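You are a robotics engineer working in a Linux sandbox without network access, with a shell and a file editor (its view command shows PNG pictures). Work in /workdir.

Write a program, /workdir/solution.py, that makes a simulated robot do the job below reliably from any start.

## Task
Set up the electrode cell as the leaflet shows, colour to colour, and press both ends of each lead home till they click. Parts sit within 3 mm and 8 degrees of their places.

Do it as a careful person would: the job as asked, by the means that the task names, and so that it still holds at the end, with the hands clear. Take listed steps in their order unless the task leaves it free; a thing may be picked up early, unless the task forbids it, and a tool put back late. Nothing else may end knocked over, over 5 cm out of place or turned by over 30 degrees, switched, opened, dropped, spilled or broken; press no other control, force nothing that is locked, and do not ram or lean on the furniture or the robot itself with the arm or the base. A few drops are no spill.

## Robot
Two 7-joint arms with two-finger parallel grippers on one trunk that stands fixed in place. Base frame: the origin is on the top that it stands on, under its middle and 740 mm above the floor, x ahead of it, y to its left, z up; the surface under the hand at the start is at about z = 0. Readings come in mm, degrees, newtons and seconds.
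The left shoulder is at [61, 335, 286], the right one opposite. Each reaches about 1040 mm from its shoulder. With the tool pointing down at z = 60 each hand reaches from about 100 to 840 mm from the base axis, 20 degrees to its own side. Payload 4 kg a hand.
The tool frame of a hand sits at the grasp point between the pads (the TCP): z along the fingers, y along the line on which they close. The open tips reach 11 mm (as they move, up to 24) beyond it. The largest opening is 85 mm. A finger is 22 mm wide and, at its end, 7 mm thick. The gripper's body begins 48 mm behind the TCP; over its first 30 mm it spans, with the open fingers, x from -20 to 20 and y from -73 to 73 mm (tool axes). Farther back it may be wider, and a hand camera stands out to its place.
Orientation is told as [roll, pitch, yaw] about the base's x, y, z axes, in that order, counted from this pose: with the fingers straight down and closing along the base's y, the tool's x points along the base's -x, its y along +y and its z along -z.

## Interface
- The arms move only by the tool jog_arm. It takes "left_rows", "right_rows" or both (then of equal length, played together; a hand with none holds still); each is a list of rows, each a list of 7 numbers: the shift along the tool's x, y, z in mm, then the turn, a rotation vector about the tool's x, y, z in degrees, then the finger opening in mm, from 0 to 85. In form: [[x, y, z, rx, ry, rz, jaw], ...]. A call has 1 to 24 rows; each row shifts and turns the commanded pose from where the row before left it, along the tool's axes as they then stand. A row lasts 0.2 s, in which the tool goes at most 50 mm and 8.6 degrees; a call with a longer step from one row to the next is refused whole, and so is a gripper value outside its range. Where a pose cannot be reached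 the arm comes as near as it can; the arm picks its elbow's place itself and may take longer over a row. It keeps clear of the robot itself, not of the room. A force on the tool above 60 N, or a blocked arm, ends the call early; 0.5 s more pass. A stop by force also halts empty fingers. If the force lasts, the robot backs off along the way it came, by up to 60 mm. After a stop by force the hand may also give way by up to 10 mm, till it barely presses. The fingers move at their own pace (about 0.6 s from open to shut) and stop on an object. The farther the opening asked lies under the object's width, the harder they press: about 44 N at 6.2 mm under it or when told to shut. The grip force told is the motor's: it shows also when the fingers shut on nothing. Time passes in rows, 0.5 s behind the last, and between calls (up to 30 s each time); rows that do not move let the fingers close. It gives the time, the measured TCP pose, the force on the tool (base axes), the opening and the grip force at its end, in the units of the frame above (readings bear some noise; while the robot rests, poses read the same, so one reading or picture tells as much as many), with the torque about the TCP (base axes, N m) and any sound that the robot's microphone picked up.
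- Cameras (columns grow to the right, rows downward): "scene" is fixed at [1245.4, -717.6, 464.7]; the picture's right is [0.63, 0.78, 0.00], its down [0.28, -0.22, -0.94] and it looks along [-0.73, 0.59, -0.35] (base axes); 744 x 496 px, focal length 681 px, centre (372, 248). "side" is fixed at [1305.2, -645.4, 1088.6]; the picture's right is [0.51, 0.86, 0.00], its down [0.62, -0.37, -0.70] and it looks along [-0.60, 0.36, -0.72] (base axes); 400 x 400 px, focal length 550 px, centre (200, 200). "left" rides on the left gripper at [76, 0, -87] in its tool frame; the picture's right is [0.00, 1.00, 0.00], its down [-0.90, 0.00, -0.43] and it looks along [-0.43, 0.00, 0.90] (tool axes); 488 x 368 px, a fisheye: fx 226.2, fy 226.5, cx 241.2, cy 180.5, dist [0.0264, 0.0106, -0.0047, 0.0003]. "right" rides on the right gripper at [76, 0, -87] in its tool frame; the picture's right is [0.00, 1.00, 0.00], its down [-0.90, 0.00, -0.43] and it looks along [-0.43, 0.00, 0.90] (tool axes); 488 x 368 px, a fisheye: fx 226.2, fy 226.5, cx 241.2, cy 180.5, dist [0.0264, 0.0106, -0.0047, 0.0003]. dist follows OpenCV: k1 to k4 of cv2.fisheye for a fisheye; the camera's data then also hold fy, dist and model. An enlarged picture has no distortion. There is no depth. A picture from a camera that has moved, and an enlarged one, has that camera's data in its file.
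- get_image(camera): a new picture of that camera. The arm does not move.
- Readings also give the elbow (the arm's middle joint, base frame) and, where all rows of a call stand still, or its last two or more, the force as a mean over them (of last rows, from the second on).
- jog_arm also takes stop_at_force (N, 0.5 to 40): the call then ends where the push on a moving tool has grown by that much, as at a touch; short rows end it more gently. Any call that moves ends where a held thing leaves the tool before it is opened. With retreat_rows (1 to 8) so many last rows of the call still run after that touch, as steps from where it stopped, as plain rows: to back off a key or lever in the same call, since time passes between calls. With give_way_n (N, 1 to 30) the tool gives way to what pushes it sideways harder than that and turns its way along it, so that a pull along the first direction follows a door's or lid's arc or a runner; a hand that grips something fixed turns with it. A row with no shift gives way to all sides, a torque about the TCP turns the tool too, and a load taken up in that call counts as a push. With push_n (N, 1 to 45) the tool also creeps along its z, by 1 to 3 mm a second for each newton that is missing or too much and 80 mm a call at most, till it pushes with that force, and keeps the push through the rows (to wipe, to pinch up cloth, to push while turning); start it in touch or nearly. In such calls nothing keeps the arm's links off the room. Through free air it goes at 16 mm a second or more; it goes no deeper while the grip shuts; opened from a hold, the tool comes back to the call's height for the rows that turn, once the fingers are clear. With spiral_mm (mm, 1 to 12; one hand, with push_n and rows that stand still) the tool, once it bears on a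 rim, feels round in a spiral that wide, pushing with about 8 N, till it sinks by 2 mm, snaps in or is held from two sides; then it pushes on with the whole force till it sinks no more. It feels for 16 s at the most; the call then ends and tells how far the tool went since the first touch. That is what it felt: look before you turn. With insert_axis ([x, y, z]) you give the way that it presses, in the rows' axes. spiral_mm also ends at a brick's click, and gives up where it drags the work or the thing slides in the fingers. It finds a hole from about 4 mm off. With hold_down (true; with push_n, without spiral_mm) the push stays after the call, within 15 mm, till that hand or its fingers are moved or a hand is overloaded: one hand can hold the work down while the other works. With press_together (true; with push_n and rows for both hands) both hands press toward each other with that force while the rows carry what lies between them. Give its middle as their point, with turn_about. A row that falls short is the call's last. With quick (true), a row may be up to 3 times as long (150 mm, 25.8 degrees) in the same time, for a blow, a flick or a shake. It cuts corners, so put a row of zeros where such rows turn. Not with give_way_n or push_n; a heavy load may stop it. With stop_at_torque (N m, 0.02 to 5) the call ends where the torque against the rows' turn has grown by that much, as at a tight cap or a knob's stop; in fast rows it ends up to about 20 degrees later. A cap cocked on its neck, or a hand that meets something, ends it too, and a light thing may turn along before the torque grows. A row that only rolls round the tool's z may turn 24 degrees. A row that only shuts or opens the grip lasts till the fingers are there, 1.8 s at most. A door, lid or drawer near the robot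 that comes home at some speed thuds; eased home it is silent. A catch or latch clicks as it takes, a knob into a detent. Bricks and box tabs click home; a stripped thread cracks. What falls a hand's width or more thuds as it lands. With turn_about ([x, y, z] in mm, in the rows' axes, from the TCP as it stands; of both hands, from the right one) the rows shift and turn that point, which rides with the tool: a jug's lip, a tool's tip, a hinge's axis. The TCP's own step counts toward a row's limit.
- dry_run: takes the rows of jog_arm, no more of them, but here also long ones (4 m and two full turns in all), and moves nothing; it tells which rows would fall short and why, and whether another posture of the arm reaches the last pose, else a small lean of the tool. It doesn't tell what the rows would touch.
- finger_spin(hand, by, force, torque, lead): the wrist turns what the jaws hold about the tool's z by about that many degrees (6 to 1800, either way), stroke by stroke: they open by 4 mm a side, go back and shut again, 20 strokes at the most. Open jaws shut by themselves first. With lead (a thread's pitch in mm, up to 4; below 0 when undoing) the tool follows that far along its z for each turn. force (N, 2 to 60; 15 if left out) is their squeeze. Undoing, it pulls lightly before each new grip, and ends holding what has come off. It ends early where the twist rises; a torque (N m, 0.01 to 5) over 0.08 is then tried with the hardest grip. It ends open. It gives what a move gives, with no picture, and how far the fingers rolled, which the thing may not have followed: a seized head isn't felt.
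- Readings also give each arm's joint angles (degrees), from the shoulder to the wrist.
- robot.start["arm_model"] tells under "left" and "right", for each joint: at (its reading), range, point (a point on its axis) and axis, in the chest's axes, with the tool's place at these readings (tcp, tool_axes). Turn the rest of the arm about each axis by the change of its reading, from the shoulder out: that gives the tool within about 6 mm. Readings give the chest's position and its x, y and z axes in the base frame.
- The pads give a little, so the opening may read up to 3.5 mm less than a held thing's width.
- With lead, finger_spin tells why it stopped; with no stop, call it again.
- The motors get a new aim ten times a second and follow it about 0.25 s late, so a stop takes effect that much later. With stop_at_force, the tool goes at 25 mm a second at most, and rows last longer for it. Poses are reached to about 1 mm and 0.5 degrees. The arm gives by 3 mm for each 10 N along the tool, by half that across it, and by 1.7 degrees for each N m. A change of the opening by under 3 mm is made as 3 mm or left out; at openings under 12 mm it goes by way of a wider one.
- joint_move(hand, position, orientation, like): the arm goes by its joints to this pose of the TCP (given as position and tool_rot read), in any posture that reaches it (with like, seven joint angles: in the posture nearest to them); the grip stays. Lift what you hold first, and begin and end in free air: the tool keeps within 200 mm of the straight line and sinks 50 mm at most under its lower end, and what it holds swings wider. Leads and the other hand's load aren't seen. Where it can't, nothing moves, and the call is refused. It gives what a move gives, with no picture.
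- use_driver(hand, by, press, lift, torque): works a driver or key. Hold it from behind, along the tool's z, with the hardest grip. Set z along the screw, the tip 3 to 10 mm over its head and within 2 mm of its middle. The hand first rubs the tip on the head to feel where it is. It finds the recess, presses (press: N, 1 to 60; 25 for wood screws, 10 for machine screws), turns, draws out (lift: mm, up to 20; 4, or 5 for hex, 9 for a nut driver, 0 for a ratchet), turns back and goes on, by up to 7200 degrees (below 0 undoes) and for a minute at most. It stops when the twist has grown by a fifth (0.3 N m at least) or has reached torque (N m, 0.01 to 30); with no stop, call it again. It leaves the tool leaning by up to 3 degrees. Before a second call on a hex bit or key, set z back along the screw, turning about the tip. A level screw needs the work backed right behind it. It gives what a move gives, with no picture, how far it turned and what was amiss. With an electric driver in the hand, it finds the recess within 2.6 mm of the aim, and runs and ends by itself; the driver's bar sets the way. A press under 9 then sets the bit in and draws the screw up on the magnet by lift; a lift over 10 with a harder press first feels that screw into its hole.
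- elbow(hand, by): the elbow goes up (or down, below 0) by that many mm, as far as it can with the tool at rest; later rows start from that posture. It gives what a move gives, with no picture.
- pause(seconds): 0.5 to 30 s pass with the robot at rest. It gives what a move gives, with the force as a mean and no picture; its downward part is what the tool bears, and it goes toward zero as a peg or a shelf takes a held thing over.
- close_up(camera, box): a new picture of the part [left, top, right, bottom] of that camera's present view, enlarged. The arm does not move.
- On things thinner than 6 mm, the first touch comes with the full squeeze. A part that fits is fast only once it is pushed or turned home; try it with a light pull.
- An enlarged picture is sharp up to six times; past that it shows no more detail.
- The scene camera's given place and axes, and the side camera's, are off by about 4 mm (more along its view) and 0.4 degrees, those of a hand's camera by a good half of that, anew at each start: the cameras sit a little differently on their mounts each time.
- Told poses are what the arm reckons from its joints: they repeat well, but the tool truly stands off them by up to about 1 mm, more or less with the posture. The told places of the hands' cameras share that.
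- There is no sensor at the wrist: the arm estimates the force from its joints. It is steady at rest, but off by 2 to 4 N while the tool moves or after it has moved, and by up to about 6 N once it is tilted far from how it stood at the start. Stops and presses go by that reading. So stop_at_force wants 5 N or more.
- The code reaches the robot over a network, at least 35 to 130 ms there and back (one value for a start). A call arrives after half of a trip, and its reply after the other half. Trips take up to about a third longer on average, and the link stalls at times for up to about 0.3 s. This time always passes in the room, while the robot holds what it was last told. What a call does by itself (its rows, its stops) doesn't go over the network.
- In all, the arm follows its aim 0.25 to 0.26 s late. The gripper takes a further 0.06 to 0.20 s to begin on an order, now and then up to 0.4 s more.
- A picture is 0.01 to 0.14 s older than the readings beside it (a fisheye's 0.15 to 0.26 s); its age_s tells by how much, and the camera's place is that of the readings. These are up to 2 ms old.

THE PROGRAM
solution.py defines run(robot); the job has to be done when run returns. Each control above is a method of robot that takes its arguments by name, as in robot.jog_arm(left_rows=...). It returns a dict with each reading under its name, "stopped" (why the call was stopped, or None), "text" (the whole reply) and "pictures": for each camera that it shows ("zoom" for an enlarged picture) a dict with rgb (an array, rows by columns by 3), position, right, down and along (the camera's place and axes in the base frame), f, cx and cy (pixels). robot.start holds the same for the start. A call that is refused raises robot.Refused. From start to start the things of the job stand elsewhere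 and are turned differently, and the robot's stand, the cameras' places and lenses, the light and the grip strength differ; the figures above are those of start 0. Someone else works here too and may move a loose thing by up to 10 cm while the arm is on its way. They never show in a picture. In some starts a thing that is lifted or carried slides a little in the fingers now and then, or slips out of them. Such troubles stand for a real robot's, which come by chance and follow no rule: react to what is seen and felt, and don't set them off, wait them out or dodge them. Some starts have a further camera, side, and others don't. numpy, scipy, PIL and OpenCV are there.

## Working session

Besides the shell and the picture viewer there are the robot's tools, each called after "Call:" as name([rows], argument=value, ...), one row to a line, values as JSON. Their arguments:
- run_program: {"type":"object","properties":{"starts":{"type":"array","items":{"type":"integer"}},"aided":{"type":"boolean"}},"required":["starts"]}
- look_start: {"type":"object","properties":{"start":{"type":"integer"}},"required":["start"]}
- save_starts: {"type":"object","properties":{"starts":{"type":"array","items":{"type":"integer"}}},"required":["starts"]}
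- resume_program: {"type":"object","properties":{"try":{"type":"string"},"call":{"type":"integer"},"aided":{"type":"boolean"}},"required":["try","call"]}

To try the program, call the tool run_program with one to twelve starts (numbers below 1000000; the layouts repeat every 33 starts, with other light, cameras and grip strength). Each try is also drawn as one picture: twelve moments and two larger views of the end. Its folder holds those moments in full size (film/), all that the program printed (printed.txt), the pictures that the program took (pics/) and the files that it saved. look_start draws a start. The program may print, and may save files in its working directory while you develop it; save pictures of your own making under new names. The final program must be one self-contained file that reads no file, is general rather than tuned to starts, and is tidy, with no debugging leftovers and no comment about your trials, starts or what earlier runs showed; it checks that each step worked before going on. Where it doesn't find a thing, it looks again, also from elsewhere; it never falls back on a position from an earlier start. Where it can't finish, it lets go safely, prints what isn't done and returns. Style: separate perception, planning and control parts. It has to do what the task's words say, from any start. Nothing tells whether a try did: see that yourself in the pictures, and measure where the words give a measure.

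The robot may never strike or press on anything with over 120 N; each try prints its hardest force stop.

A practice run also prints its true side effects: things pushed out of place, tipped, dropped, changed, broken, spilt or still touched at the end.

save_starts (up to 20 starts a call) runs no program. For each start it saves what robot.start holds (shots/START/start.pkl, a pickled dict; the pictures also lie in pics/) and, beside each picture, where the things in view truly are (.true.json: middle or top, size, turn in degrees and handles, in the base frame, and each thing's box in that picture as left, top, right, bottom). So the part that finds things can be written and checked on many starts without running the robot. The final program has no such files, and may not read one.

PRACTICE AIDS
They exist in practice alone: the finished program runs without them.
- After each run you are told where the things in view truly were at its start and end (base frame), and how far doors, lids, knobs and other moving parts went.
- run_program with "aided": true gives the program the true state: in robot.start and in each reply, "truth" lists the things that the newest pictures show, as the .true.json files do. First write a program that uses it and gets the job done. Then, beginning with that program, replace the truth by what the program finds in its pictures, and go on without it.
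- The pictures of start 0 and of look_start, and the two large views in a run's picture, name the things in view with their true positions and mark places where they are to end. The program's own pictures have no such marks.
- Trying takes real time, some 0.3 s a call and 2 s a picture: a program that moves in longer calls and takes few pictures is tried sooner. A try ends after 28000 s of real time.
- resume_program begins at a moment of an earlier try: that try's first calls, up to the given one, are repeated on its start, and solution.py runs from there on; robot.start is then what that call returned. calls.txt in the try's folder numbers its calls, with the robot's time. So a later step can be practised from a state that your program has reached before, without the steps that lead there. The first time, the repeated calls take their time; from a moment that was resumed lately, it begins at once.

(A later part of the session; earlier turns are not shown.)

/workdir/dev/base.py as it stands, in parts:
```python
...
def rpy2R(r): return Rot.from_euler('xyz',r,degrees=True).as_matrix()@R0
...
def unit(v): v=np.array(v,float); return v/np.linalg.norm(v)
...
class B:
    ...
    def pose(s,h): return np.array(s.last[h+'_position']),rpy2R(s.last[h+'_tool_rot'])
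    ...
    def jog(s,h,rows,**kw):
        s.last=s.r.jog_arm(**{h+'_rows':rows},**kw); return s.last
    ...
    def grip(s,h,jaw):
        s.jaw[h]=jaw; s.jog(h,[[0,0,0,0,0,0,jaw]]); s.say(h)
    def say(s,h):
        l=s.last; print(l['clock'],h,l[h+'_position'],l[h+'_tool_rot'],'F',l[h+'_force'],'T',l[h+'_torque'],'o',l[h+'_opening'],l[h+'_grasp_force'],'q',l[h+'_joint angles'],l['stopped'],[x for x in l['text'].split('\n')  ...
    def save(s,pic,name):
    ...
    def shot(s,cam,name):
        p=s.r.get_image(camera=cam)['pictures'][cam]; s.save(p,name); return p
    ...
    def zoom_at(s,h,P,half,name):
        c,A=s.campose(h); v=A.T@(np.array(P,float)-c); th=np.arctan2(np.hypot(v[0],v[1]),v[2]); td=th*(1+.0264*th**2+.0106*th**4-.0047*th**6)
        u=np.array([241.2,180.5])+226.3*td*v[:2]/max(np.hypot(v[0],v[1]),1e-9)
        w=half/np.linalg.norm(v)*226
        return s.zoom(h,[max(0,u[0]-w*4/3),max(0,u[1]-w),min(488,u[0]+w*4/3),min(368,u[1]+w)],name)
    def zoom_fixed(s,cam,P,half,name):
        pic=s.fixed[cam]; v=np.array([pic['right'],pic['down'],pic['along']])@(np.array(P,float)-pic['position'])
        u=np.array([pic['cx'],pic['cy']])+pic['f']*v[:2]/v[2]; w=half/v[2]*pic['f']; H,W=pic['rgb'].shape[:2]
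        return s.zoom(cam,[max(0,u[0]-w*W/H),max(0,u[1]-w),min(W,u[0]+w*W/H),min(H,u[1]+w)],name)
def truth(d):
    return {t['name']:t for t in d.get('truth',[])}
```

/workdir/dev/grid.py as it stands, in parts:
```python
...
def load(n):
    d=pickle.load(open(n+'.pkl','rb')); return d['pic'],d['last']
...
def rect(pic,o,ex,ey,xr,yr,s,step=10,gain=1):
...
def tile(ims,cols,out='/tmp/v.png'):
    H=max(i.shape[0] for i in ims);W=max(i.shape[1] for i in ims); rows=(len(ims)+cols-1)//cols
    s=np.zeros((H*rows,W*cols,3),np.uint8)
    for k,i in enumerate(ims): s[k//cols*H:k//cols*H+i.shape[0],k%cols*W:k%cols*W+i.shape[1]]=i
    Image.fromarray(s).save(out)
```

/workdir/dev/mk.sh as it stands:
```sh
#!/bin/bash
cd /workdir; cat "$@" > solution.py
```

View /tmp/v.png

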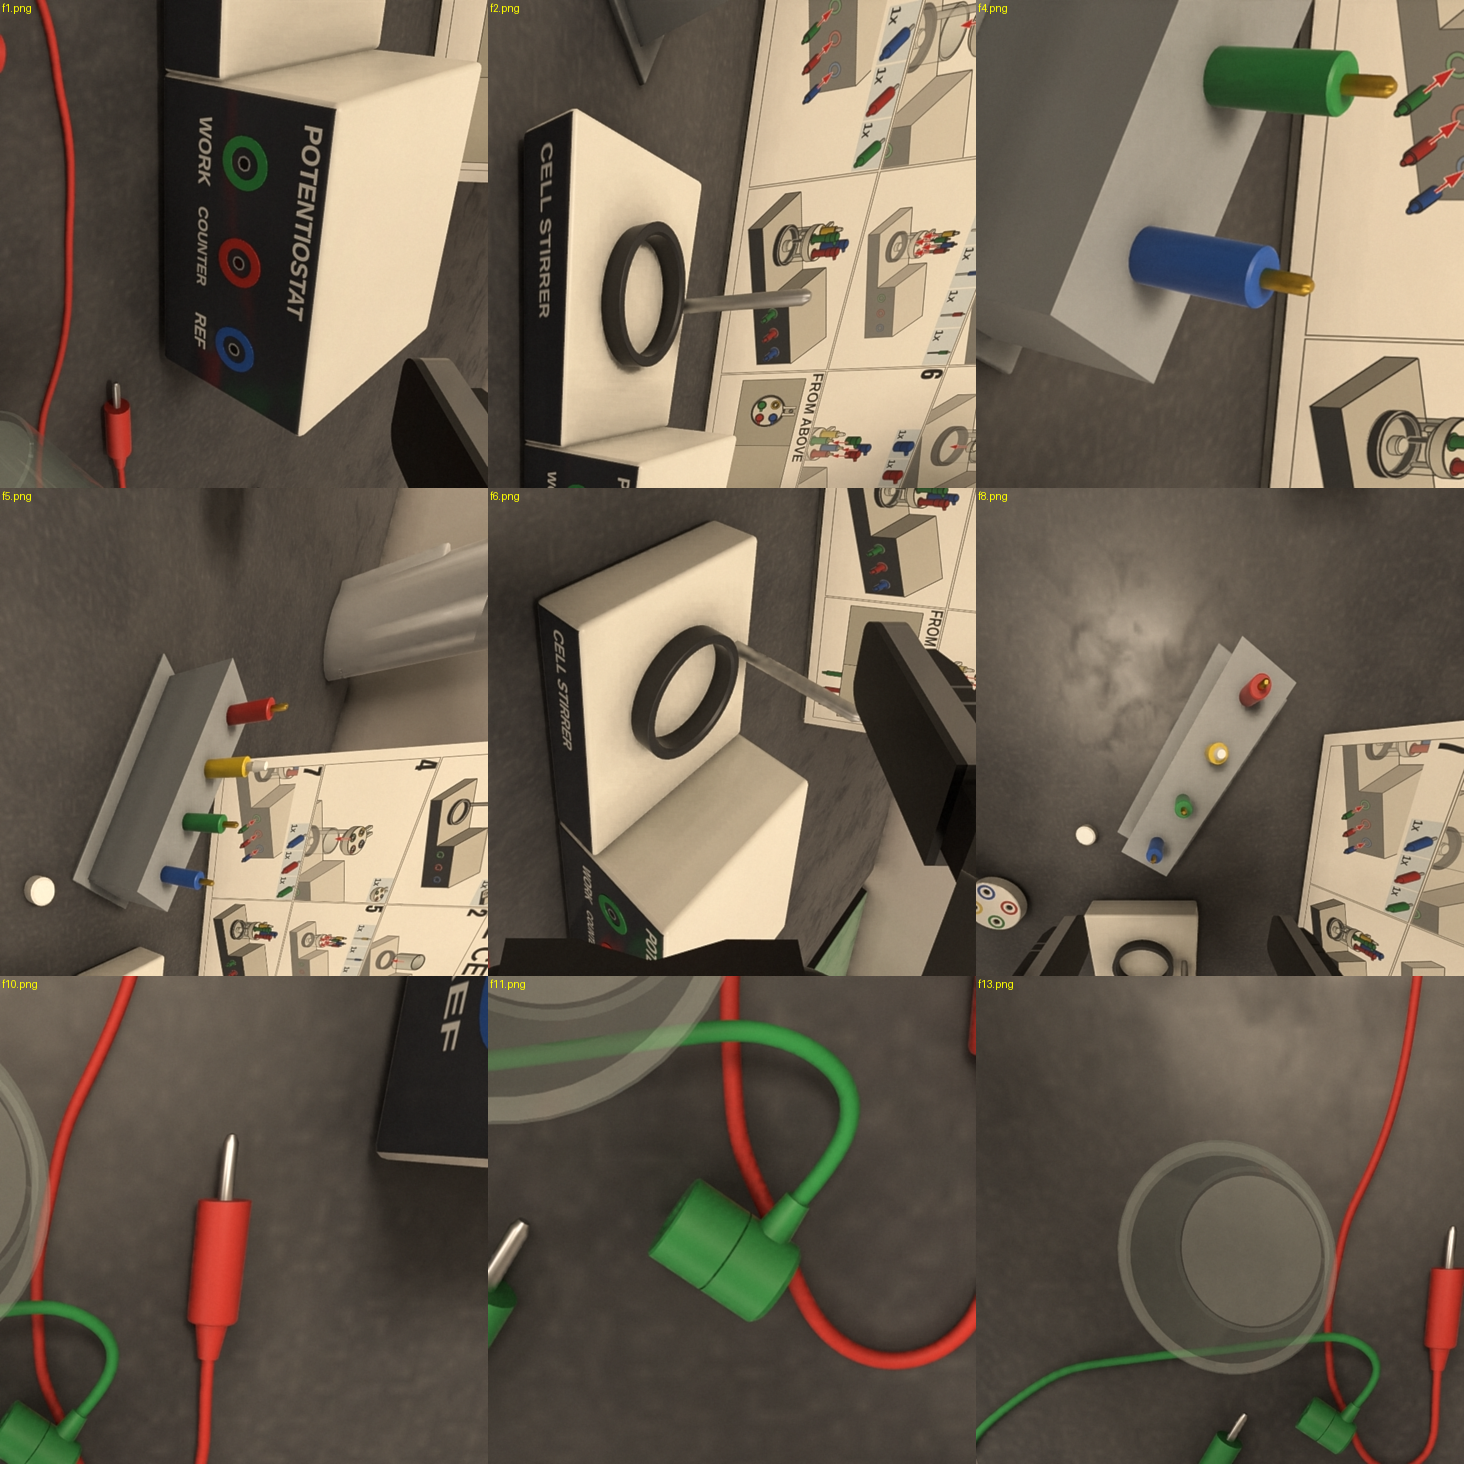

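```bash
cd /workdir/runs; cat > /tmp/m.py <<'EOF'
import sys; sys.path.insert(0,'/workdir/dev')
from grid import *
ims=[]
L=lambda n:load(n)[0]
ims.append(rect(L('004_start0/f1'),[530,-178,0],[1,0,0],[0,0,-1],(-20,150),(-95,10),4.3,gain=1.5))
ims.append(rect(L('004_start0/f2'),[530,-178,0],[1,0,0],[0,0,-1],(-150,20),(-95,10),4.3,gain=1.5))
ims.append(rect(L('003_start0/b1'),[530,-118,30],[1,0,0],[0,-1,0],(-150,20),(-70,70),3.5,gain=1.5))
ims.append(rect(L('003_start0/c1'),[387,-281,22],[1,0,0],[0,-1,0],(-60,40),(-40,60),5,5,gain=1.))
ims.append(rect(L('003_start0/c2'),[509,-264,7.5],[1,0,0],[0,-1,0],(-25,25),(-25,25),10,5,gain=1.5))
ims.append(rect(L('004_start0/f10'),[690,-210,6],[1,0,0],[0,-1,0],(-35,35),(-20,20),10,5,gain=1.5))
tile(ims,2)
EOF
python3 /tmp/m.py
```

```text
(no output)
```

View /tmp/v.png

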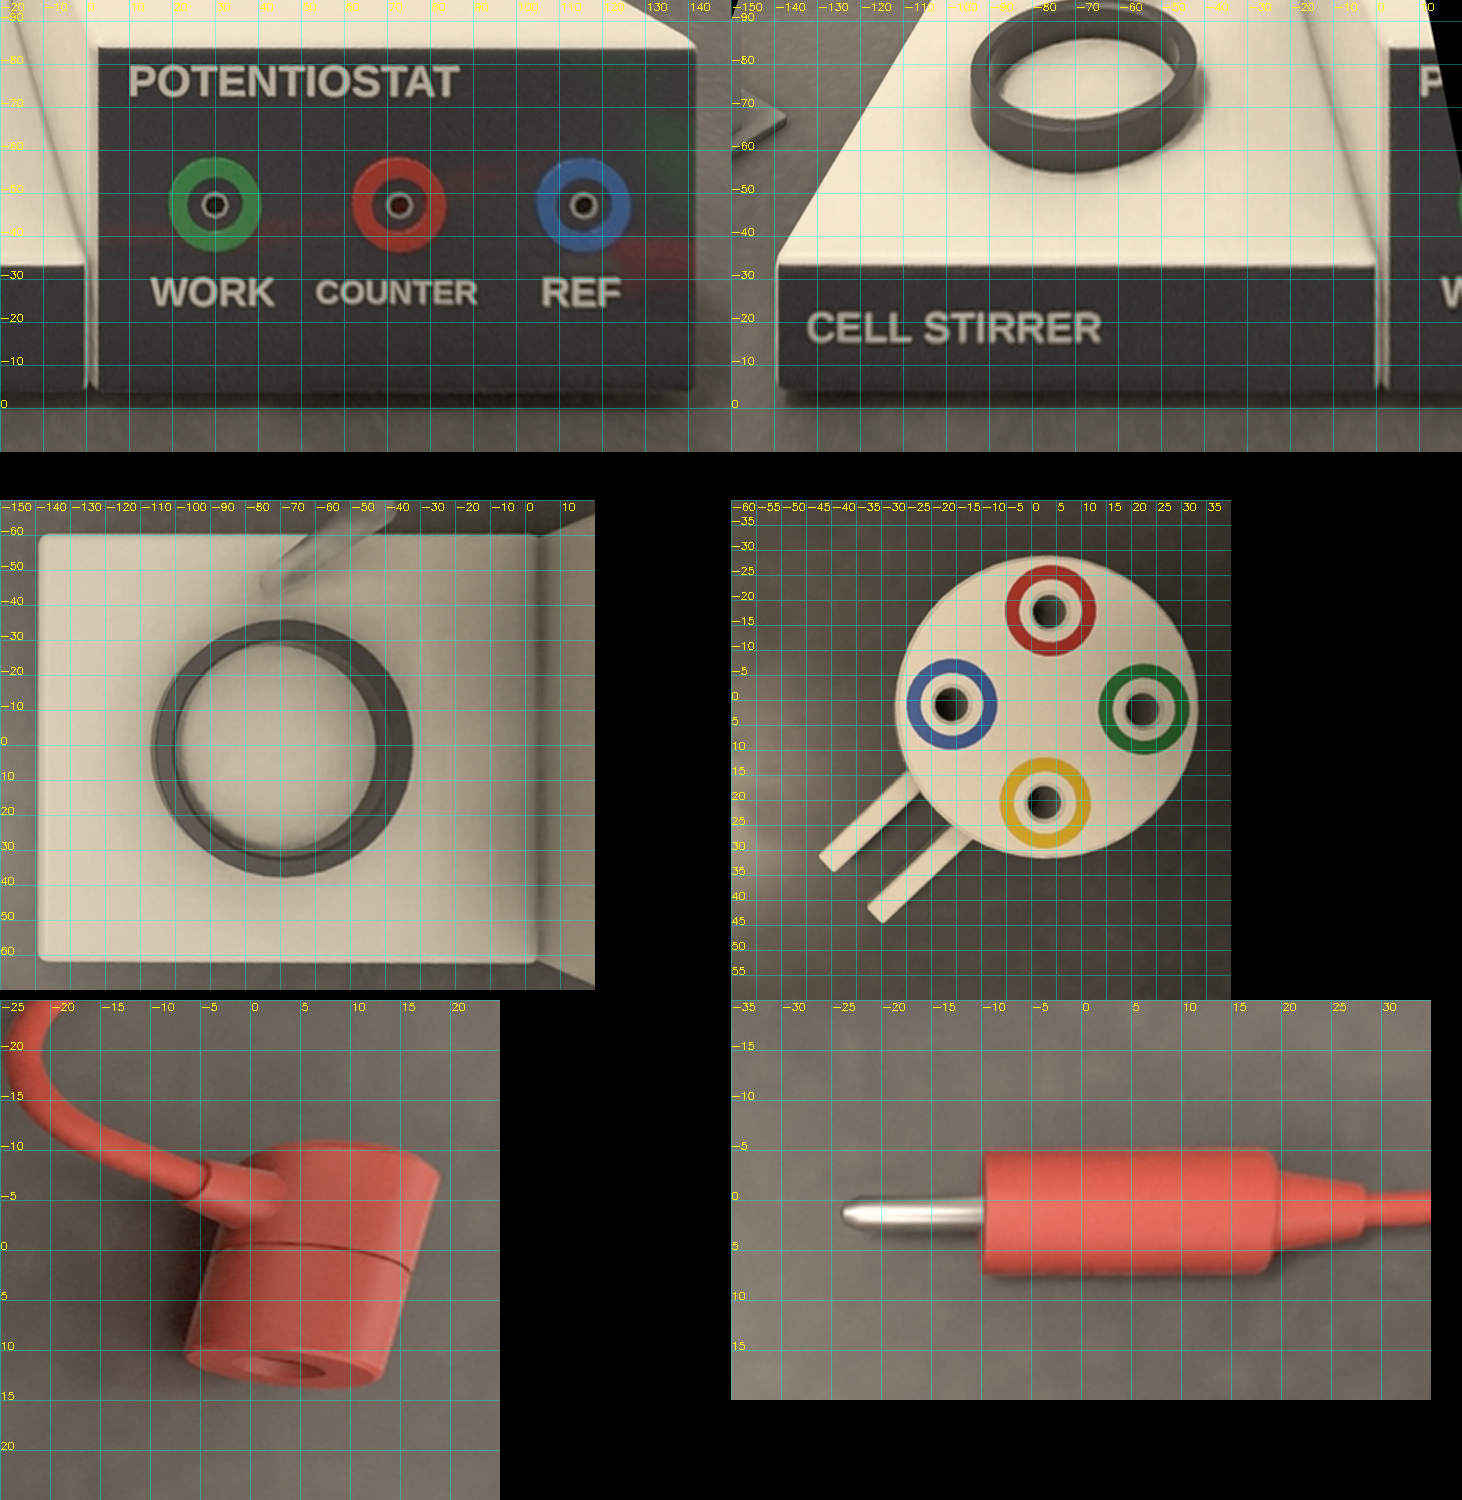

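```bash
cd /workdir; cat > dev/kin.py <<'EOF'
class Kin:
    def __init__(s,m,chest):
        s.at=np.radians(m['at']); s.pt=np.array(m['point'])+chest; s.ax=np.array([unit(a) for a in m['axis']]); s.lim=np.radians(m['range'])
        s.tcp=np.array(m['tcp'])+chest; s.R=np.array(m['tool_axes']).T
    def fk(s,q):
        R=np.eye(3);t=np.zeros(3);P=[];A=[]
        for i in range(7):
            P.append(R@s.pt[i]+t);A.append(R@s.ax[i])
            Ri=Rot.from_rotvec(s.ax[i]*(q[i]-s.at[i])).as_matrix()
            t=t+R@(s.pt[i]-Ri@s.pt[i]);R=R@Ri
        return R@s.tcp+t,R@s.R,np.array(P),np.array(A)
    def ik(s,p,R,q,it=60,pull=None):
        q=np.array(q,float)
        for k in range(it):
            c,Rc,P,A=s.fk(q); e=np.r_[(p-c)/300,Rot.from_matrix(R@Rc.T).as_rotvec()]
            J=np.vstack([np.cross(A,c-P).T/300,A.T]); Ji=J.T@np.linalg.inv(J@J.T+1e-4*np.eye(6))
            d=Ji@e
            if pull is not None: d+=(np.eye(7)-Ji@J)@(np.array([0,0,-q[2],0,0,0,0])*pull)
            d*=min(1,.3/max(1e-9,abs(d).max())); q=np.clip(q+d,s.lim[:,0],s.lim[:,1])
        return q,np.linalg.norm(e)*300
EOF
cat > dev/e3.py <<'EOF'
def run(robot):
    b=B(robot); h='right'
    K=Kin(robot.start['arm_model'][h],np.array(robot.start['chest position']))
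    print(K.fk(K.at)[:2])
    p=np.array([430,-300,330.]);R=rpy2R([0,0,-90])
    q,e=K.ik(p,R,np.radians([0,20,0,90,0,70,90]),pull=.5); print(np.degrees(q),e)
    t=time.time(); b.last=robot.joint_move(hand=h,position=list(p),orientation=[0,0,-90],like=list(np.degrees(q))); b.say(h); print(time.time()-t)
    log=[]
    def go(p,r):
        b.go(h,p,rpy2R(r)); log.append((b.last[h+'_position'],b.last[h+'_tool_rot'],b.last[h+'_joint angles'],b.last[h+'_elbow']))
    for i in range(3): b.jog(h,[[0,0,0,0,0,0,85]]); b.say(h)
    for i in range(5): b.jog(h,[[0.3,0,0,0,0,0,85]]); b.say(h)
    for i in range(5): b.jog(h,[[-0.3,0,0,0,0,0,85]]); b.say(h)
    b.last=robot.pause(seconds=1); b.say(h)
    for i in range(3): b.jog(h,[[0,20,0,0,0,0,85]]); b.say(h);b.jog(h,[[0,-20,0,0,0,0,85]]); b.say(h)
    go([700,-300,200],[0,0,-90]); go([700,-100,200],[0,0,-90]);go([300,-100,200],[0,0,-90]);go([200,-200,200],[0,0,-90]);go([430,-300,330],[0,0,-90])
    go([430,-300,200],[0,0,-180]);go([430,-300,200],[0,0,90]);go([430,-300,200],[0,0,30]);go([430,-300,200],[0,0,170]);go([430,-300,200],[0,0,-90]);go([430,-300,200],[0,0,-10]);go([430,-300,330],[0,0,-90])
    go([430,-300,200],[0,45,-90]);go([430,-300,200],[0,-45,-90]);go([430,-300,200],[45,0,-90]);go([430,-300,200],[-45,0,-90]);go([430,-300,330],[0,0,-90])
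    go([850,-100,150],[45,0,-90]);go([930,-60,100],[55,0,-70]);go([430,-300,330],[0,0,-90])
    pickle.dump((robot.start['arm_model'],log),open('log.pkl','wb'))
EOF
dev/mk.sh dev/base.py dev/kin.py dev/e3.py
```

```text
(no output)
```

Call:
run_program(starts=[0])

```text
start 0: the program ran to its end; ended at 79 s after 41 calls; force stops 0; side effects: none; picture: runs/005_start0/film.png
truly, at the start (base frame, mm): glass cell middle [675.0, -281.0, 30.0], turned 177.0 degrees; stirring magnet middle [312.0, -171.0, 6.0], turned -155.0 degrees; cell lid middle [380.0, -289.0, 11.0], turned 134.0 degrees; green electrode middle [270.0, -76.0, 51.0], turned -32.0 degrees; red electrode middle [202.0, -34.0, 51.0], turned -32.0 degrees; blue electrode middle [304.0, -97.0, 51.0], turned -32.0 degrees; yellow gas tube middle [236.0, -55.0, 52.0], turned -32.0 degrees; green connector middle [736.0, -252.0, 9.0], turned 146.0 degrees; green plug middle [756.0, -300.0, 6.0], turned -123.0 degrees; red connector middle [509.0, -264.0, 8.0], turned 164.0 degrees; red plug middle [690.0, -210.0, 6.0], turned -94.0 degrees; blue connector middle [919.0, -57.0, 8.0], turned -164.0 degrees; blue plug middle [847.0, -91.0, 6.0], turned 88.0 degrees; leaflet middle [422.0, 162.0, 133.0], turned 5.0 degrees; potentiostat middle [530.0, -118.0, 56.0], turned 0.0 degrees; electrode holder middle [253.0, -65.0, 27.0], turned -32.0 degrees
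truly, at the end (base frame, mm): glass cell middle [675.0, -281.0, 30.0], turned 177.0 degrees; stirring magnet middle [312.0, -171.0, 6.0], turned -155.0 degrees; cell lid middle [380.0, -289.0, 11.0], turned 134.0 degrees; green electrode middle [270.0, -76.0, 51.0], turned -32.0 degrees; red electrode middle [202.0, -34.0, 51.0], turned -32.0 degrees; blue electrode middle [304.0, -97.0, 51.0], turned -32.0 degrees; yellow gas tube middle [236.0, -55.0, 52.0], turned -32.0 degrees; green connector middle [736.0, -252.0, 9.0], turned 146.0 degrees; green plug middle [756.0, -300.0, 6.0], turned -123.0 degrees; red connector middle [509.0, -264.0, 8.0], turned 164.0 degrees; red plug middle [690.0, -210.0, 6.0], turned -94.0 degrees; blue connector middle [919.0, -57.0, 8.0], turned -164.0 degrees; blue plug middle [847.0, -91.0, 6.0], turned 88.0 degrees; leaflet middle [422.0, 162.0, 133.0], turned 5.0 degrees; potentiostat middle [530.0, -118.0, 56.0], turned 0.0 degrees; red lead middle [636.0, -234.0, 2.0]
.1, -4.7, 54.6, 90.9] None ["right joints allow a turn about the tool's z of: [330.0, -90.0]"]
52.6 right [429.9, -300.2, 199.2] [-0.1, 0.1, -10.1] F [0.5, -1.4, -2.0] T [0.22, 0.17, -0.17] o 85.2 0.1 q [1.7, 16.0, -3.5, 109.3, 1.3, 54.8, 164.2] None ["right joints allow a turn about the tool's z of: [360.0, -10.0]"]
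55.3 right [430.7, -300.3, 331.1] [0.1, 0.3, -90.3] F [1.6, -0.5, -0.8] T [0.09, 0.37, -0.14] o 85.2 0.1 q [9.6, 8.5, 6.4, 92.8, -1.3, 78.7, 86.7] None ["right joints allow a turn about the tool's z of: [270.0, -90.0]"]
57.1 right [429.1, -300.1, 199.8] [-0.1, 44.9, -89.8] F [2.2, -0.4, 1.2] T [-0.14, 0.21, 0.25] o 85.2 0.0 q [-20.2, 29.2, 9.8, 109.2, -44.2, 75.0, 144.9] None ["right joints allow a turn about the tool's z of: [340.0, -150.0]"]
60.4 right [431.2, -300.2, 199.3] [-0.2, -45.1, -90.2] F [-1.6, -2.6, -2.1] T [-0.02, -0.1, 0.26] o 85.2 0.0 q [50.2, 33.8, 24.7, 103.1, 27.3, 70.7, 48.1] None ["right joints allow a turn about the tool's z of: [320.0, -150.0]"]
63.4 right [429.6, -300.4, 200.2] [38.4, -6.6, -92.2] F [0.3, -1.2, -1.7] T [0.21, -0.06, 0.06] o 85.2 0.0 q [38.2, 2.5, 19.3, 145.1, 97.6, 17.5, -21.6] None ['right hand out of reach, approached as far as the arm can: row 8 (row 8: joint 4 at its end (1 is at the shoulder); short by 0.0 mm and 7.0 degrees)', "right joints allow a turn about the tool's z of: [150.0, -190.0]"]
67.6 right [429.8, -299.6, 200.7] [-44.8, -0.1, -89.9] F [-1.7, -2.7, -1.8] T [0.19, 0.22, -0.4] o 85.2 0.1 q [3.4, 47.7, 1.0, 70.5, -2.4, 106.6, 87.9] None ["right joints allow a turn about the tool's z of: [300.0, -130.0]"]
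69.5 right [430.5, -300.2, 329.0] [-0.2, -0.2, -90.1] F [1.7, -0.7, -2.6] T [0.15, 0.24, -0.12] o 85.2 0.0 q [4.1, 8.9, -0.5, 92.6, 0.2, 78.7, 85.3] None ["right joints allow a turn about the tool's z of: [270.0, -90.0]"]
73.3 right [850.5, -100.0, 151.2] [45.0, 0.3, -89.9] F [-0.4, -0.8, -0.2] T [0.09, -0.05, 0.09] o 85.2 0.1 q [28.4, 55.1, 14.6, 65.8, 15.7, 18.6, 52.4] None ["right joints allow a turn about the tool's z of: [280.0, -150.0]"]
75.3 right [929.3, -59.5, 100.4] [55.1, -0.3, -70.4] F [-0.2, 0.6, -0.3] T [-0.03, -0.14, -0.08] o 85.2 0.0 q [13.4, 68.4, -7.7, 53.7, 25.8, 3.4, 72.3] None ["right joints allow a turn about the tool's z of: [330.0, -140.0]"]
78.8 right [431.7, -303.0, 330.5] [0.2, 0.1, -89.9] F [1.1, -0.4, -3.4] T [-0.01, 0.25, -0.02] o 85.2 0.1 q [-11.6, 9.6, -18.5, 92.1, 3.0, 78.5, 82.9] None ["right joints allow a turn about the tool's z of: [260.0, -150.0]"]
```

```bash
cd /workdir; cat runs/005_start0/printed.txt | sed "s/\[\"right joints allow a turn about the tool's z of://" | cut -c1-210
```

```text
(array([ 405.9, -362.1,  342.2]), array([[-1.0e+00,  1.2e-03,  1.2e-03],
       [ 1.2e-03,  1.0e+00,  8.0e-04],
       [-1.2e-03,  8.0e-04, -1.0e+00]]))
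[ 4.42453824e+00  8.62074909e+00 -4.14399657e-09  9.28147689e+01
 -2.73125629e-03  7.85545130e+01  8.55711323e+01] 1.1022458029057381e-12
5.5 right [429.9, -299.8, 329.6] [0.1, 0.0, -90.0] F [0.5, -0.3, -0.7] T [0.09, 0.06, -0.03] o 85.2 0.1 q [5.2, 8.5, 0.9, 93.0, -0.1, 78.4, 85.6] None []
3.052450180053711
6.4 right [429.9, -299.9, 329.9] [0.1, -0.1, -90.0] F [0.5, -0.3, -0.8] T [0.08, 0.07, -0.05] o 85.2 0.1 q [5.2, 8.5, 0.9, 93.0, -0.1, 78.4, 85.6] None  [260.0, -90.0]"]
7.2 right [429.9, -299.9, 329.8] [0.1, -0.1, -90.0] F [0.6, -0.3, -0.8] T [0.08, 0.06, -0.03] o 85.2 0.0 q [5.2, 8.5, 0.9, 93.0, -0.1, 78.4, 85.6] None  [260.0, -90.0]"]
8.1 right [429.9, -299.9, 329.8] [0.1, -0.1, -90.0] F [0.6, -0.3, -0.7] T [0.08, 0.06, -0.04] o 85.2 0.1 q [5.2, 8.5, 0.9, 93.0, -0.1, 78.4, 85.6] None  [260.0, -90.0]"]
8.9 right [429.9, -299.9, 329.8] [0.1, -0.1, -90.0] F [0.5, -0.2, -0.7] T [0.07, 0.06, -0.03] o 85.2 0.1 q [5.2, 8.5, 0.9, 93.0, -0.1, 78.4, 85.6] None  [260.0, -90.0]"]
9.8 right [429.9, -299.9, 329.8] [0.1, -0.1, -90.0] F [0.6, -0.3, -0.7] T [0.08, 0.08, -0.03] o 85.2 0.0 q [5.2, 8.5, 0.9, 93.0, -0.1, 78.4, 85.6] None  [260.0, -90.0]"]
10.7 right [430.2, -299.0, 329.8] [0.1, -0.1, -90.0] F [1.1, 0.9, -1.0] T [-0.08, 0.07, 0.0] o 85.2 0.0 q [5.3, 8.6, 0.8, 92.9, -0.1, 78.4, 85.5] None  [260.0, -90.0]"]
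11.5 right [430.1, -299.1, 329.7] [0.1, -0.1, -90.0] F [1.0, 0.8, -1.2] T [-0.05, 0.06, 0.0] o 85.2 0.0 q [5.3, 8.6, 0.8, 92.9, -0.1, 78.4, 85.5] None  [260.0, -90.0]"]
12.4 right [429.6, -298.3, 329.9] [0.1, -0.1, -90.0] F [1.4, -0.3, -0.9] T [0.11, 0.1, 0.05] o 85.2 0.1 q [5.4, 8.5, 0.8, 93.0, 0.0, 78.4, 85.4] None  [260.0, -90.0]"]
13.2 right [429.7, -298.4, 329.8] [0.1, -0.1, -90.0] F [1.5, -0.4, -0.8] T [0.12, 0.13, 0.05] o 85.2 0.2 q [5.4, 8.5, 0.8, 93.0, -0.1, 78.4, 85.4] None  [260.0, -90.0]"]
14.1 right [429.7, -298.4, 329.8] [0.1, -0.1, -90.0] F [1.3, -0.2, -0.7] T [0.09, 0.1, 0.05] o 85.2 0.0 q [5.4, 8.5, 0.8, 93.0, -0.1, 78.4, 85.4] None  [260.0, -90.0]"]
14.9 right [430.5, -299.0, 329.7] [0.1, -0.1, -90.0] F [1.4, 0.1, -0.2] T [-0.01, 0.09, 0.07] o 85.2 0.2 q [5.3, 8.6, 0.8, 92.9, -0.1, 78.4, 85.5] None  [260.0, -90.0]"]
15.8 right [429.9, -299.9, 329.7] [0.1, 0.0, -90.0] F [0.9, 0.8, 0.2] T [-0.06, 0.15, 0.07] o 85.2 0.0 q [5.2, 8.5, 0.9, 93.0, -0.1, 78.4, 85.6] None  [260.0, -90.0]"]
16.6 right [429.9, -299.8, 329.7] [0.1, -0.1, -90.0] F [1.0, 1.0, 0.2] T [-0.1, 0.17, 0.08] o 85.2 0.0 q [5.2, 8.5, 0.9, 93.0, -0.1, 78.4, 85.6] None  [260.0, -90.0]"]
18.2 right [429.9, -299.7, 329.7] [0.1, -0.1, -90.0] F [0.9, 0.9, 0.4] T [-0.1, 0.14, 0.08] o 85.2 0.0 q [5.2, 8.5, 0.9, 93.0, -0.1, 78.4, 85.6] None []
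19.1 right [450.2, -300.6, 329.9] [0.0, -0.1, -90.0] F [2.4, -1.1, -1.1] T [0.3, 0.34, 0.03] o 85.2 0.1 q [5.0, 11.3, 1.0, 89.6, -0.1, 79.2, 86.0] None  [270.0, -90.0]"]
19.9 right [429.5, -299.8, 329.5] [0.2, -0.1, -90.0] F [1.3, 1.3, -1.8] T [-0.12, 0.16, 0.03] o 85.2 0.1 q [5.1, 8.4, 0.7, 93.1, 0.0, 78.3, 85.6] None  [260.0, -90.0]"]
20.8 right [450.2, -300.4, 330.0] [0.1, -0.1, -90.0] F [1.5, -0.6, -2.0] T [0.04, 0.38, -0.08] o 85.2 0.1 q [4.9, 11.2, 0.9, 89.6, -0.1, 79.1, 86.0] None  [270.0, -90.0]"]
21.6 right [429.8, -299.9, 330.0] [0.2, -0.1, -90.0] F [1.8, -1.4, -1.1] T [0.2, 0.33, -0.03] o 85.2 0.1 q [5.0, 8.4, 0.6, 93.0, 0.0, 78.4, 85.6] None  [260.0, -90.0]"]
22.5 right [450.4, -300.0, 330.7] [0.1, 0.0, -90.0] F [1.6, -0.4, -2.0] T [-0.08, 0.35, -0.03] o 85.2 0.1 q [4.8, 11.3, 0.7, 89.4, -0.1, 79.2, 85.9] None  [270.0, -90.0]"]
23.5 right [429.7, -299.8, 329.7] [0.2, -0.1, -90.0] F [0.7, -1.6, -0.8] T [0.23, 0.24, -0.01] o 85.2 0.1 q [4.9, 8.5, 0.4, 93.1, 0.0, 78.3, 85.6] None  [260.0, -90.0]"]
25.8 right [700.2, -299.9, 199.0] [-0.3, -0.1, -90.0] F [0.6, -0.9, -1.4] T [0.05, 0.23, 0.0] o 85.2 0.2 q [2.8, 51.7, 0.7, 45.2, -0.5, 83.4, 87.6] None  [280.0, -100.0]"]
27.9 right [699.6, -99.2, 201.5] [0.1, 0.2, -90.0] F [2.2, -0.6, -0.2] T [0.08, 0.42, 0.0] o 85.2 0.2 q [19.7, 60.2, 0.3, 26.9, -0.4, 92.7, 70.4] None  [250.0, -110.0]"]
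30.6 right [299.7, -101.0, 199.7] [0.3, 0.0, -90.0] F [0.9, -0.9, -2.1] T [0.09, 0.25, 0.02] o 85.2 0.0 q [39.0, 11.1, -5.4, 116.0, 1.6, 52.7, 44.6] None  [230.0, -210.0]"]
32.0 right [200.0, -200.0, 199.7] [0.2, 0.2, -90.0] F [1.4, 1.1, -2.2] T [-0.15, 0.26, 0.03] o 85.2 0.1 q [36.2, -7.9, -5.5, 135.8, -0.9, 51.8, 48.9] None  [230.0, -130.0]"]
34.1 right [431.9, -299.5, 329.1] [-0.4, -0.1, -89.9] F [3.2, -1.4, -1.7] T [0.25, 0.59, -0.18] o 85.2 0.0 q [18.0, 9.0, 16.2, 92.8, -2.5, 79.0, 88.5] None  [320.0, -90.0]"]
37.1 right [429.9, -300.1, 199.9] [-0.1, -0.2, 179.9] F [1.7, -0.9, -1.7] T [0.03, 0.38, 0.0] o 85.2 0.0 q [29.8, 17.1, 32.4, 110.1, -11.0, 56.1, 7.6] None  [240.0, -180.0]"]
40.2 right [429.7, -299.7, 200.0] [-0.2, 0.0, 89.9] F [1.1, 0.5, -0.6] T [-0.02, 0.29, -0.01] o 85.2 0.0 q [45.0, 20.5, 53.3, 111.0, -19.4, 57.8, -73.0] None  [150.0, -270.0]"]
42.5 right [430.0, -300.0, 199.6] [-0.1, 0.3, 30.0] F [0.9, -0.3, -4.0] T [-0.09, 0.13, -0.06] o 85.2 0.1 q [54.3, 27.2, 70.0, 110.8, -28.7, 62.6, -122.3] None  [90.0, -360.0]"]
46.7 right [430.2, -300.0, 199.4] [0.2, 0.3, 170.2] F [-1.0, -2.7, -2.3] T [0.39, 0.04, -0.05] o 85.2 0.0 q [30.9, 17.0, 33.4, 110.5, -11.0, 55.4, -2.2] None  [230.0, -190.0]"]
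50.0 right [429.6, -300.1, 199.6] [0.2, 0.2, -89.8] F [1.1, -0.7, -2.4] T [0.05, 0.18, -0.06] o 85.2 0.1 q [15.1, 15.6, 13.6, 110.1, -4.7, 54.6, 90.9] None  [330.0, -90.0]"]
52.6 right [429.9, -300.2, 199.2] [-0.1, 0.1, -10.1] F [0.5, -1.4, -2.0] T [0.22, 0.17, -0.17] o 85.2 0.1 q [1.7, 16.0, -3.5, 109.3, 1.3, 54.8, 164.2] None  [360.0, -10.0]"]
55.3 right [430.7, -300.3, 331.1] [0.1, 0.3, -90.3] F [1.6, -0.5, -0.8] T [0.09, 0.37, -0.14] o 85.2 0.1 q [9.6, 8.5, 6.4, 92.8, -1.3, 78.7, 86.7] None  [270.0, -90.0]"]
57.1 right [429.1, -300.1, 199.8] [-0.1, 44.9, -89.8] F [2.2, -0.4, 1.2] T [-0.14, 0.21, 0.25] o 85.2 0.0 q [-20.2, 29.2, 9.8, 109.2, -44.2, 75.0, 144.9] None  [340.0, -150.0]"]
60.4 right [431.2, -300.2, 199.3] [-0.2, -45.1, -90.2] F [-1.6, -2.6, -2.1] T [-0.02, -0.1, 0.26] o 85.2 0.0 q [50.2, 33.8, 24.7, 103.1, 27.3, 70.7, 48.1] None  [320.0, -150.0]"]
63.4 right [429.6, -300.4, 200.2] [38.4, -6.6, -92.2] F [0.3, -1.2, -1.7] T [0.21, -0.06, 0.06] o 85.2 0.0 q [38.2, 2.5, 19.3, 145.1, 97.6, 17.5, -21.6] None ['right hand out of reach, approached as far as the 
67.6 right [429.8, -299.6, 200.7] [-44.8, -0.1, -89.9] F [-1.7, -2.7, -1.8] T [0.19, 0.22, -0.4] o 85.2 0.1 q [3.4, 47.7, 1.0, 70.5, -2.4, 106.6, 87.9] None  [300.0, -130.0]"]
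69.5 right [430.5, -300.2, 329.0] [-0.2, -0.2, -90.1] F [1.7, -0.7, -2.6] T [0.15, 0.24, -0.12] o 85.2 0.0 q [4.1, 8.9, -0.5, 92.6, 0.2, 78.7, 85.3] None  [270.0, -90.0]"]
73.3 right [850.5, -100.0, 151.2] [45.0, 0.3, -89.9] F [-0.4, -0.8, -0.2] T [0.09, -0.05, 0.09] o 85.2 0.1 q [28.4, 55.1, 14.6, 65.8, 15.7, 18.6, 52.4] None  [280.0, -150.0]"]
75.3 right [929.3, -59.5, 100.4] [55.1, -0.3, -70.4] F [-0.2, 0.6, -0.3] T [-0.03, -0.14, -0.08] o 85.2 0.0 q [13.4, 68.4, -7.7, 53.7, 25.8, 3.4, 72.3] None  [330.0, -140.0]"]
78.8 right [431.7, -303.0, 330.5] [0.2, 0.1, -89.9] F [1.1, -0.4, -3.4] T [-0.01, 0.25, -0.02] o 85.2 0.1 q [-11.6, 9.6, -18.5, 92.1, 3.0, 78.5, 82.9] None  [260.0, -150.0]"]
```

```bash
cd /workdir; cat >> dev/base.py <<'EOF'
def tipext(w): return 11+np.sqrt(57.5**2-(37-(85.4-w)/2)**2)-44
def show(b,names,cam='scene'):
    r=b.r.get_image(camera=cam); T=truth(r)
    for n in names: print('   TRUE',n,T.get(n) and {k:T[n][k] for k in('centre','yaw','tilt','foot_top_z')})
    return T
def settle(b,h,p,R=None,tol=.35):
    for i in range(3):
        if np.linalg.norm(b.pose(h)[0]-p)<tol: break
        b.go(h,p,R)
EOF
sed -i "s/if not x.startswith(('left_','right_','chest','clock'))/if not x.startswith(('left_','right_','chest','clock','right joints','left joints'))/; s/,'q',l\[h+'_joint angles'\]//" dev/base.py
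cat > dev/e4.py <<'EOF'
def run(robot):
    b=B(robot); h='right'; b.fixed=robot.start['pictures']
    K=Kin(robot.start['arm_model'][h],np.array(robot.start['chest position']))
    b.last=robot.joint_move(hand=h,position=[430,-300,330],orientation=[0,0,-90],like=[4,9,0,93,0,78,85])
    b.go('left',[400,330,380])
    R=rpy2R([0,0,-90]); C=np.array([458,-118,0.])
    # glass
    b.go(h,[675,-281,150],R,jaw=72); b.go(h,[675,-281,60]); b.grip(h,52); b.go(h,[675,-281,170]); b.zoom_at(h,[675,-281,150],45,'glass_held')
    b.go(h,C+[0,0,170],R); b.go(h,C+[0,0,110],R); b.zoom_fixed('scene',C+[0,0,70],60,'glass1'); b.shot(h,'glass2')
    b.go(h,C+[0,0,85],R,stop_at_force=6); b.grip(h,66); b.go(h,C+[0,0,170],R); show(b,['glass cell'])
    # magnet
    b.go(h,[312,-171,170],R,jaw=32); b.go(h,[312,-171,24.4+3],R); b.grip(h,16); b.go(h,[312,-171,170],R); b.zoom_at(h,[312,-171,148],20,'mag_held')
    b.go(h,C+[0,0,170],R); b.go(h,C+[0,0,125],R); settle(b,h,C+[0,0,125],R); b.shot(h,'mag2')
    b.go(h,C+[0,0,70],R,stop_at_force=5,step=4); b.zoom_fixed('scene',C+[0,0,70],60,'mag1'); show(b,['glass cell','stirring magnet'])
    b.go(h,b.pose(h)[0]+[0,0,2]); b.grip(h,20.5); show(b,['glass cell','stirring magnet']); b.go(h,C+[0,0,170],R); show(b,['glass cell','stirring magnet'])
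    # lid: fork towards yaw+90
    f=np.array([np.cos(np.radians(224)),np.sin(np.radians(224)),0]); L=np.array([380,-289,0])-12*f
    Rg=rpy2R([0,0,44-180+0]) 
    Rp=rpy2R([0,0,44-180-134])
    b.go(h,L+[0,0,170],Rg,jaw=76); b.go(h,L+[0,0,19+6],Rg); b.grip(h,55); b.go(h,L+[0,0,170],Rg); b.zoom_at(h,L+[0,0,165],45,'lid_held')
    b.go(h,C+[0,0,170],Rp); b.go(h,C+[0,0,140],Rp); b.shot(h,'lid2')
    b.go(h,C+[0,0,100],Rp,stop_at_force=6); b.zoom_fixed('scene',C+[0,0,90],60,'lid1'); b.grip(h,72); b.go(h,C+[0,0,200],Rp); show(b,['glass cell','cell lid'])
    b.go(h,C+[0,0,200],R)
    for n,E,H in [('yellow gas tube',[236,-55,0],[-13.4,13.4,0]),('blue electrode',[304,-97,0],[13.4,13.4,0]),('red electrode',[202,-34,0],[13.4,-13.4,0]),('green electrode',[270,-76,0],[-13.4,-13.4,0])]:
        E=np.array(E,float); H=C+H
        Rg=rpy2R([0,0,-32]); Rp=rpy2R([0,0,-45 if (H-C)[0]*(H-C)[1]<0 else -135])
        b.go(h,E+[0,0,220],Rg,jaw=26); b.go(h,E+[0,0,24.4+66],Rg); b.grip(h,6); b.go(h,E+[0,0,220],Rg); b.zoom_at(h,E+[0,0,170],50,n[:3]+'_held')
        b.go(h,H+[0,0,220],Rp); b.go(h,H+[0,0,195],Rp); settle(b,h,H+[0,0,195],Rp); b.zoom_at(h,H+[0,0,110],30,n[:3]+'_over')
        b.go(h,H+[0,0,135],Rp,stop_at_force=6);  b.zoom_fixed('scene',C+[0,0,110],60,n[:3]+'_in'); b.grip(h,18); b.go(h,H+[0,0,220],Rp); show(b,[n])
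    b.zoom_fixed('scene',C+[0,0,90],70,'end')
EOF
dev/mk.sh dev/base.py dev/kin.py dev/e4.py
```

```text
(no output)
```

Call:
run_program(starts=[0], aided=true)

```text
start 0: the program ran to its end; ended at 128 s after 113 calls; force stops 1, the hardest at 82 N; side effects: none; picture: runs/006_start0/film.png
truly, at the start (base frame, mm): glass cell middle [675.0, -281.0, 30.0], turned 177.0 degrees; stirring magnet middle [312.0, -171.0, 6.0], turned -155.0 degrees; cell lid middle [380.0, -289.0, 11.0], turned 134.0 degrees; green electrode middle [270.0, -76.0, 51.0], turned -32.0 degrees; red electrode middle [202.0, -34.0, 51.0], turned -32.0 degrees; blue electrode middle [304.0, -97.0, 51.0], turned -32.0 degrees; yellow gas tube middle [236.0, -55.0, 52.0], turned -32.0 degrees; green connector middle [736.0, -252.0, 9.0], turned 146.0 degrees; green plug middle [756.0, -300.0, 6.0], turned -123.0 degrees; red connector middle [509.0, -264.0, 8.0], turned 164.0 degrees; red plug middle [690.0, -210.0, 6.0], turned -94.0 degrees; blue connector middle [919.0, -57.0, 8.0], turned -164.0 degrees; blue plug middle [847.0, -91.0, 6.0], turned 88.0 degrees; leaflet middle [422.0, 162.0, 133.0], turned 5.0 degrees; potentiostat middle [530.0, -118.0, 56.0], turned 0.0 degrees; electrode holder middle [253.0, -65.0, 27.0], turned -32.0 degrees
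truly, at the end (base frame, mm): glass cell middle [398.0, -24.0, 30.0], turned 123.0 degrees; stirring magnet middle [584.0, 56.0, 6.0], turned -168.0 degrees; cell lid middle [380.0, -289.0, 11.0], turned 134.0 degrees; green electrode middle [259.0, 18.0, 6.0], turned -135.0 degrees; red electrode middle [202.0, -34.0, 51.0], turned -32.0 degrees; blue electrode middle [354.0, -112.0, 6.0], turned 144.0 degrees; yellow gas tube middle [236.0, -55.0, 52.0], turned -32.0 degrees; green connector middle [734.0, -251.0, 8.0], turned 144.0 degrees; green plug middle [756.0, -300.0, 6.0], turned -123.0 degrees; red connector middle [509.0, -264.0, 8.0], turned 164.0 degrees; red plug middle [690.0, -210.0, 6.0], turned -94.0 degrees; blue connector middle [919.0, -57.0, 8.0], turned -164.0 degrees; blue plug middle [847.0, -91.0, 6.0], turned 88.0 degrees; electrode holder middle [253.0, -65.0, 27.0], turned -32.0 degrees; leaflet middle [422.0, 162.0, 133.0], turned 5.0 degrees; potentiostat middle [530.0, -118.0, 56.0], turned 0.0 degrees
 shoulder); short by 33.0 mm and 0.0 degrees)', 'stops so far: 1, the hardest at 82 N']
120.5 right [271.0, -78.9, 187.7] [0.0, 0.1, -31.8] F [0.6, 0.1, -1.0] T [-0.11, 0.28, -0.06] o 11.5 26.5 None ['right hand out of reach, approached as far as the arm can: row 1 (row 1: joint 6, 7 at its end (1 is at the shoulder); short by 13.0 mm and 8.0 degrees)', 'stops so far: 1, the hardest at 82 N']
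121.3 right [272.1, -81.1, 187.7] [0.6, 0.1, -32.3] F [1.5, 0.1, -1.6] T [-0.15, 0.34, 0.05] o 11.5 25.9 None ['right hand out of reach, approached as far as the arm can: row 1 (row 1: joint 6, 7 at its end (1 is at the shoulder); short by 13.0 mm and 8.0 degrees)', 'stops so far: 1, the hardest at 82 N']
122.2 right [272.6, -81.4, 187.6] [0.5, 0.1, -32.8] F [1.0, -0.2, -1.8] T [-0.09, 0.28, 0.02] o 11.5 26.6 None ['right hand out of reach, approached as far as the arm can: row 1 (row 1: joint 6, 7 at its end (1 is at the shoulder); short by 13.0 mm and 8.0 degrees)', 'stops so far: 1, the hardest at 82 N']
123.0 right [273.9, -82.7, 187.5] [0.5, 0.1, -32.8] F [1.4, -0.1, -1.3] T [-0.13, 0.33, -0.01] o 11.5 26.2 None ['right hand out of reach, approached as far as the arm can: row 1 (row 1: joint 6, 7 at its end (1 is at the shoulder); short by 13.0 mm and 7.0 degrees)', 'stops so far: 1, the hardest at 82 N']
123.9 right [274.8, -84.0, 187.4] [0.5, 0.1, -33.3] F [1.4, -1.3, -2.2] T [0.18, 0.28, 0.0] o 11.5 27.2 None ['right hand out of reach, approached as far as the arm can: row 1 (row 1: joint 6, 7 at its end (1 is at the shoulder); short by 13.0 mm and 7.0 degrees)', 'stops so far: 1, the hardest at 82 N']
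125.0 right [275.5, -84.7, 187.3] [0.5, 0.1, -33.8] F [2.0, -0.9, -0.8] T [0.16, 0.4, -0.04] o 11.5 25.6 None ['right hand out of reach, approached as far as the arm can: row 1 (row 1: joint 6, 7 at its end (1 is at the shoulder); short by 13.0 mm and 7.0 degrees)', 'stops so far: 1, the hardest at 82 N']
126.5 right [275.4, -84.6, 187.2] [0.5, 0.1, -33.8] F [1.9, -0.8, -0.6] T [0.16, 0.4, -0.04] o 17.7 0.0 None ['stops so far: 1, the hardest at 82 N']
127.3 right [276.3, -86.3, 186.8] [0.5, 0.1, -33.8] F [2.6, -1.1, -1.9] T [0.14, 0.56, -0.01] o 17.7 0.2 None ['right hand out of reach, approached as far as the arm can: row 1 (row 1: joint 6, 7 at its end (1 is at the shoulder); short by 13.0 mm and 7.0 degrees)', 'stops so far: 1, the hardest at 82 N']
   TRUE green electrode {'centre': [259.0, 18.0, 6.0], 'yaw': -135.0, 'tilt': 90, 'foot_top_z': [-1.0, 14.0]}
```

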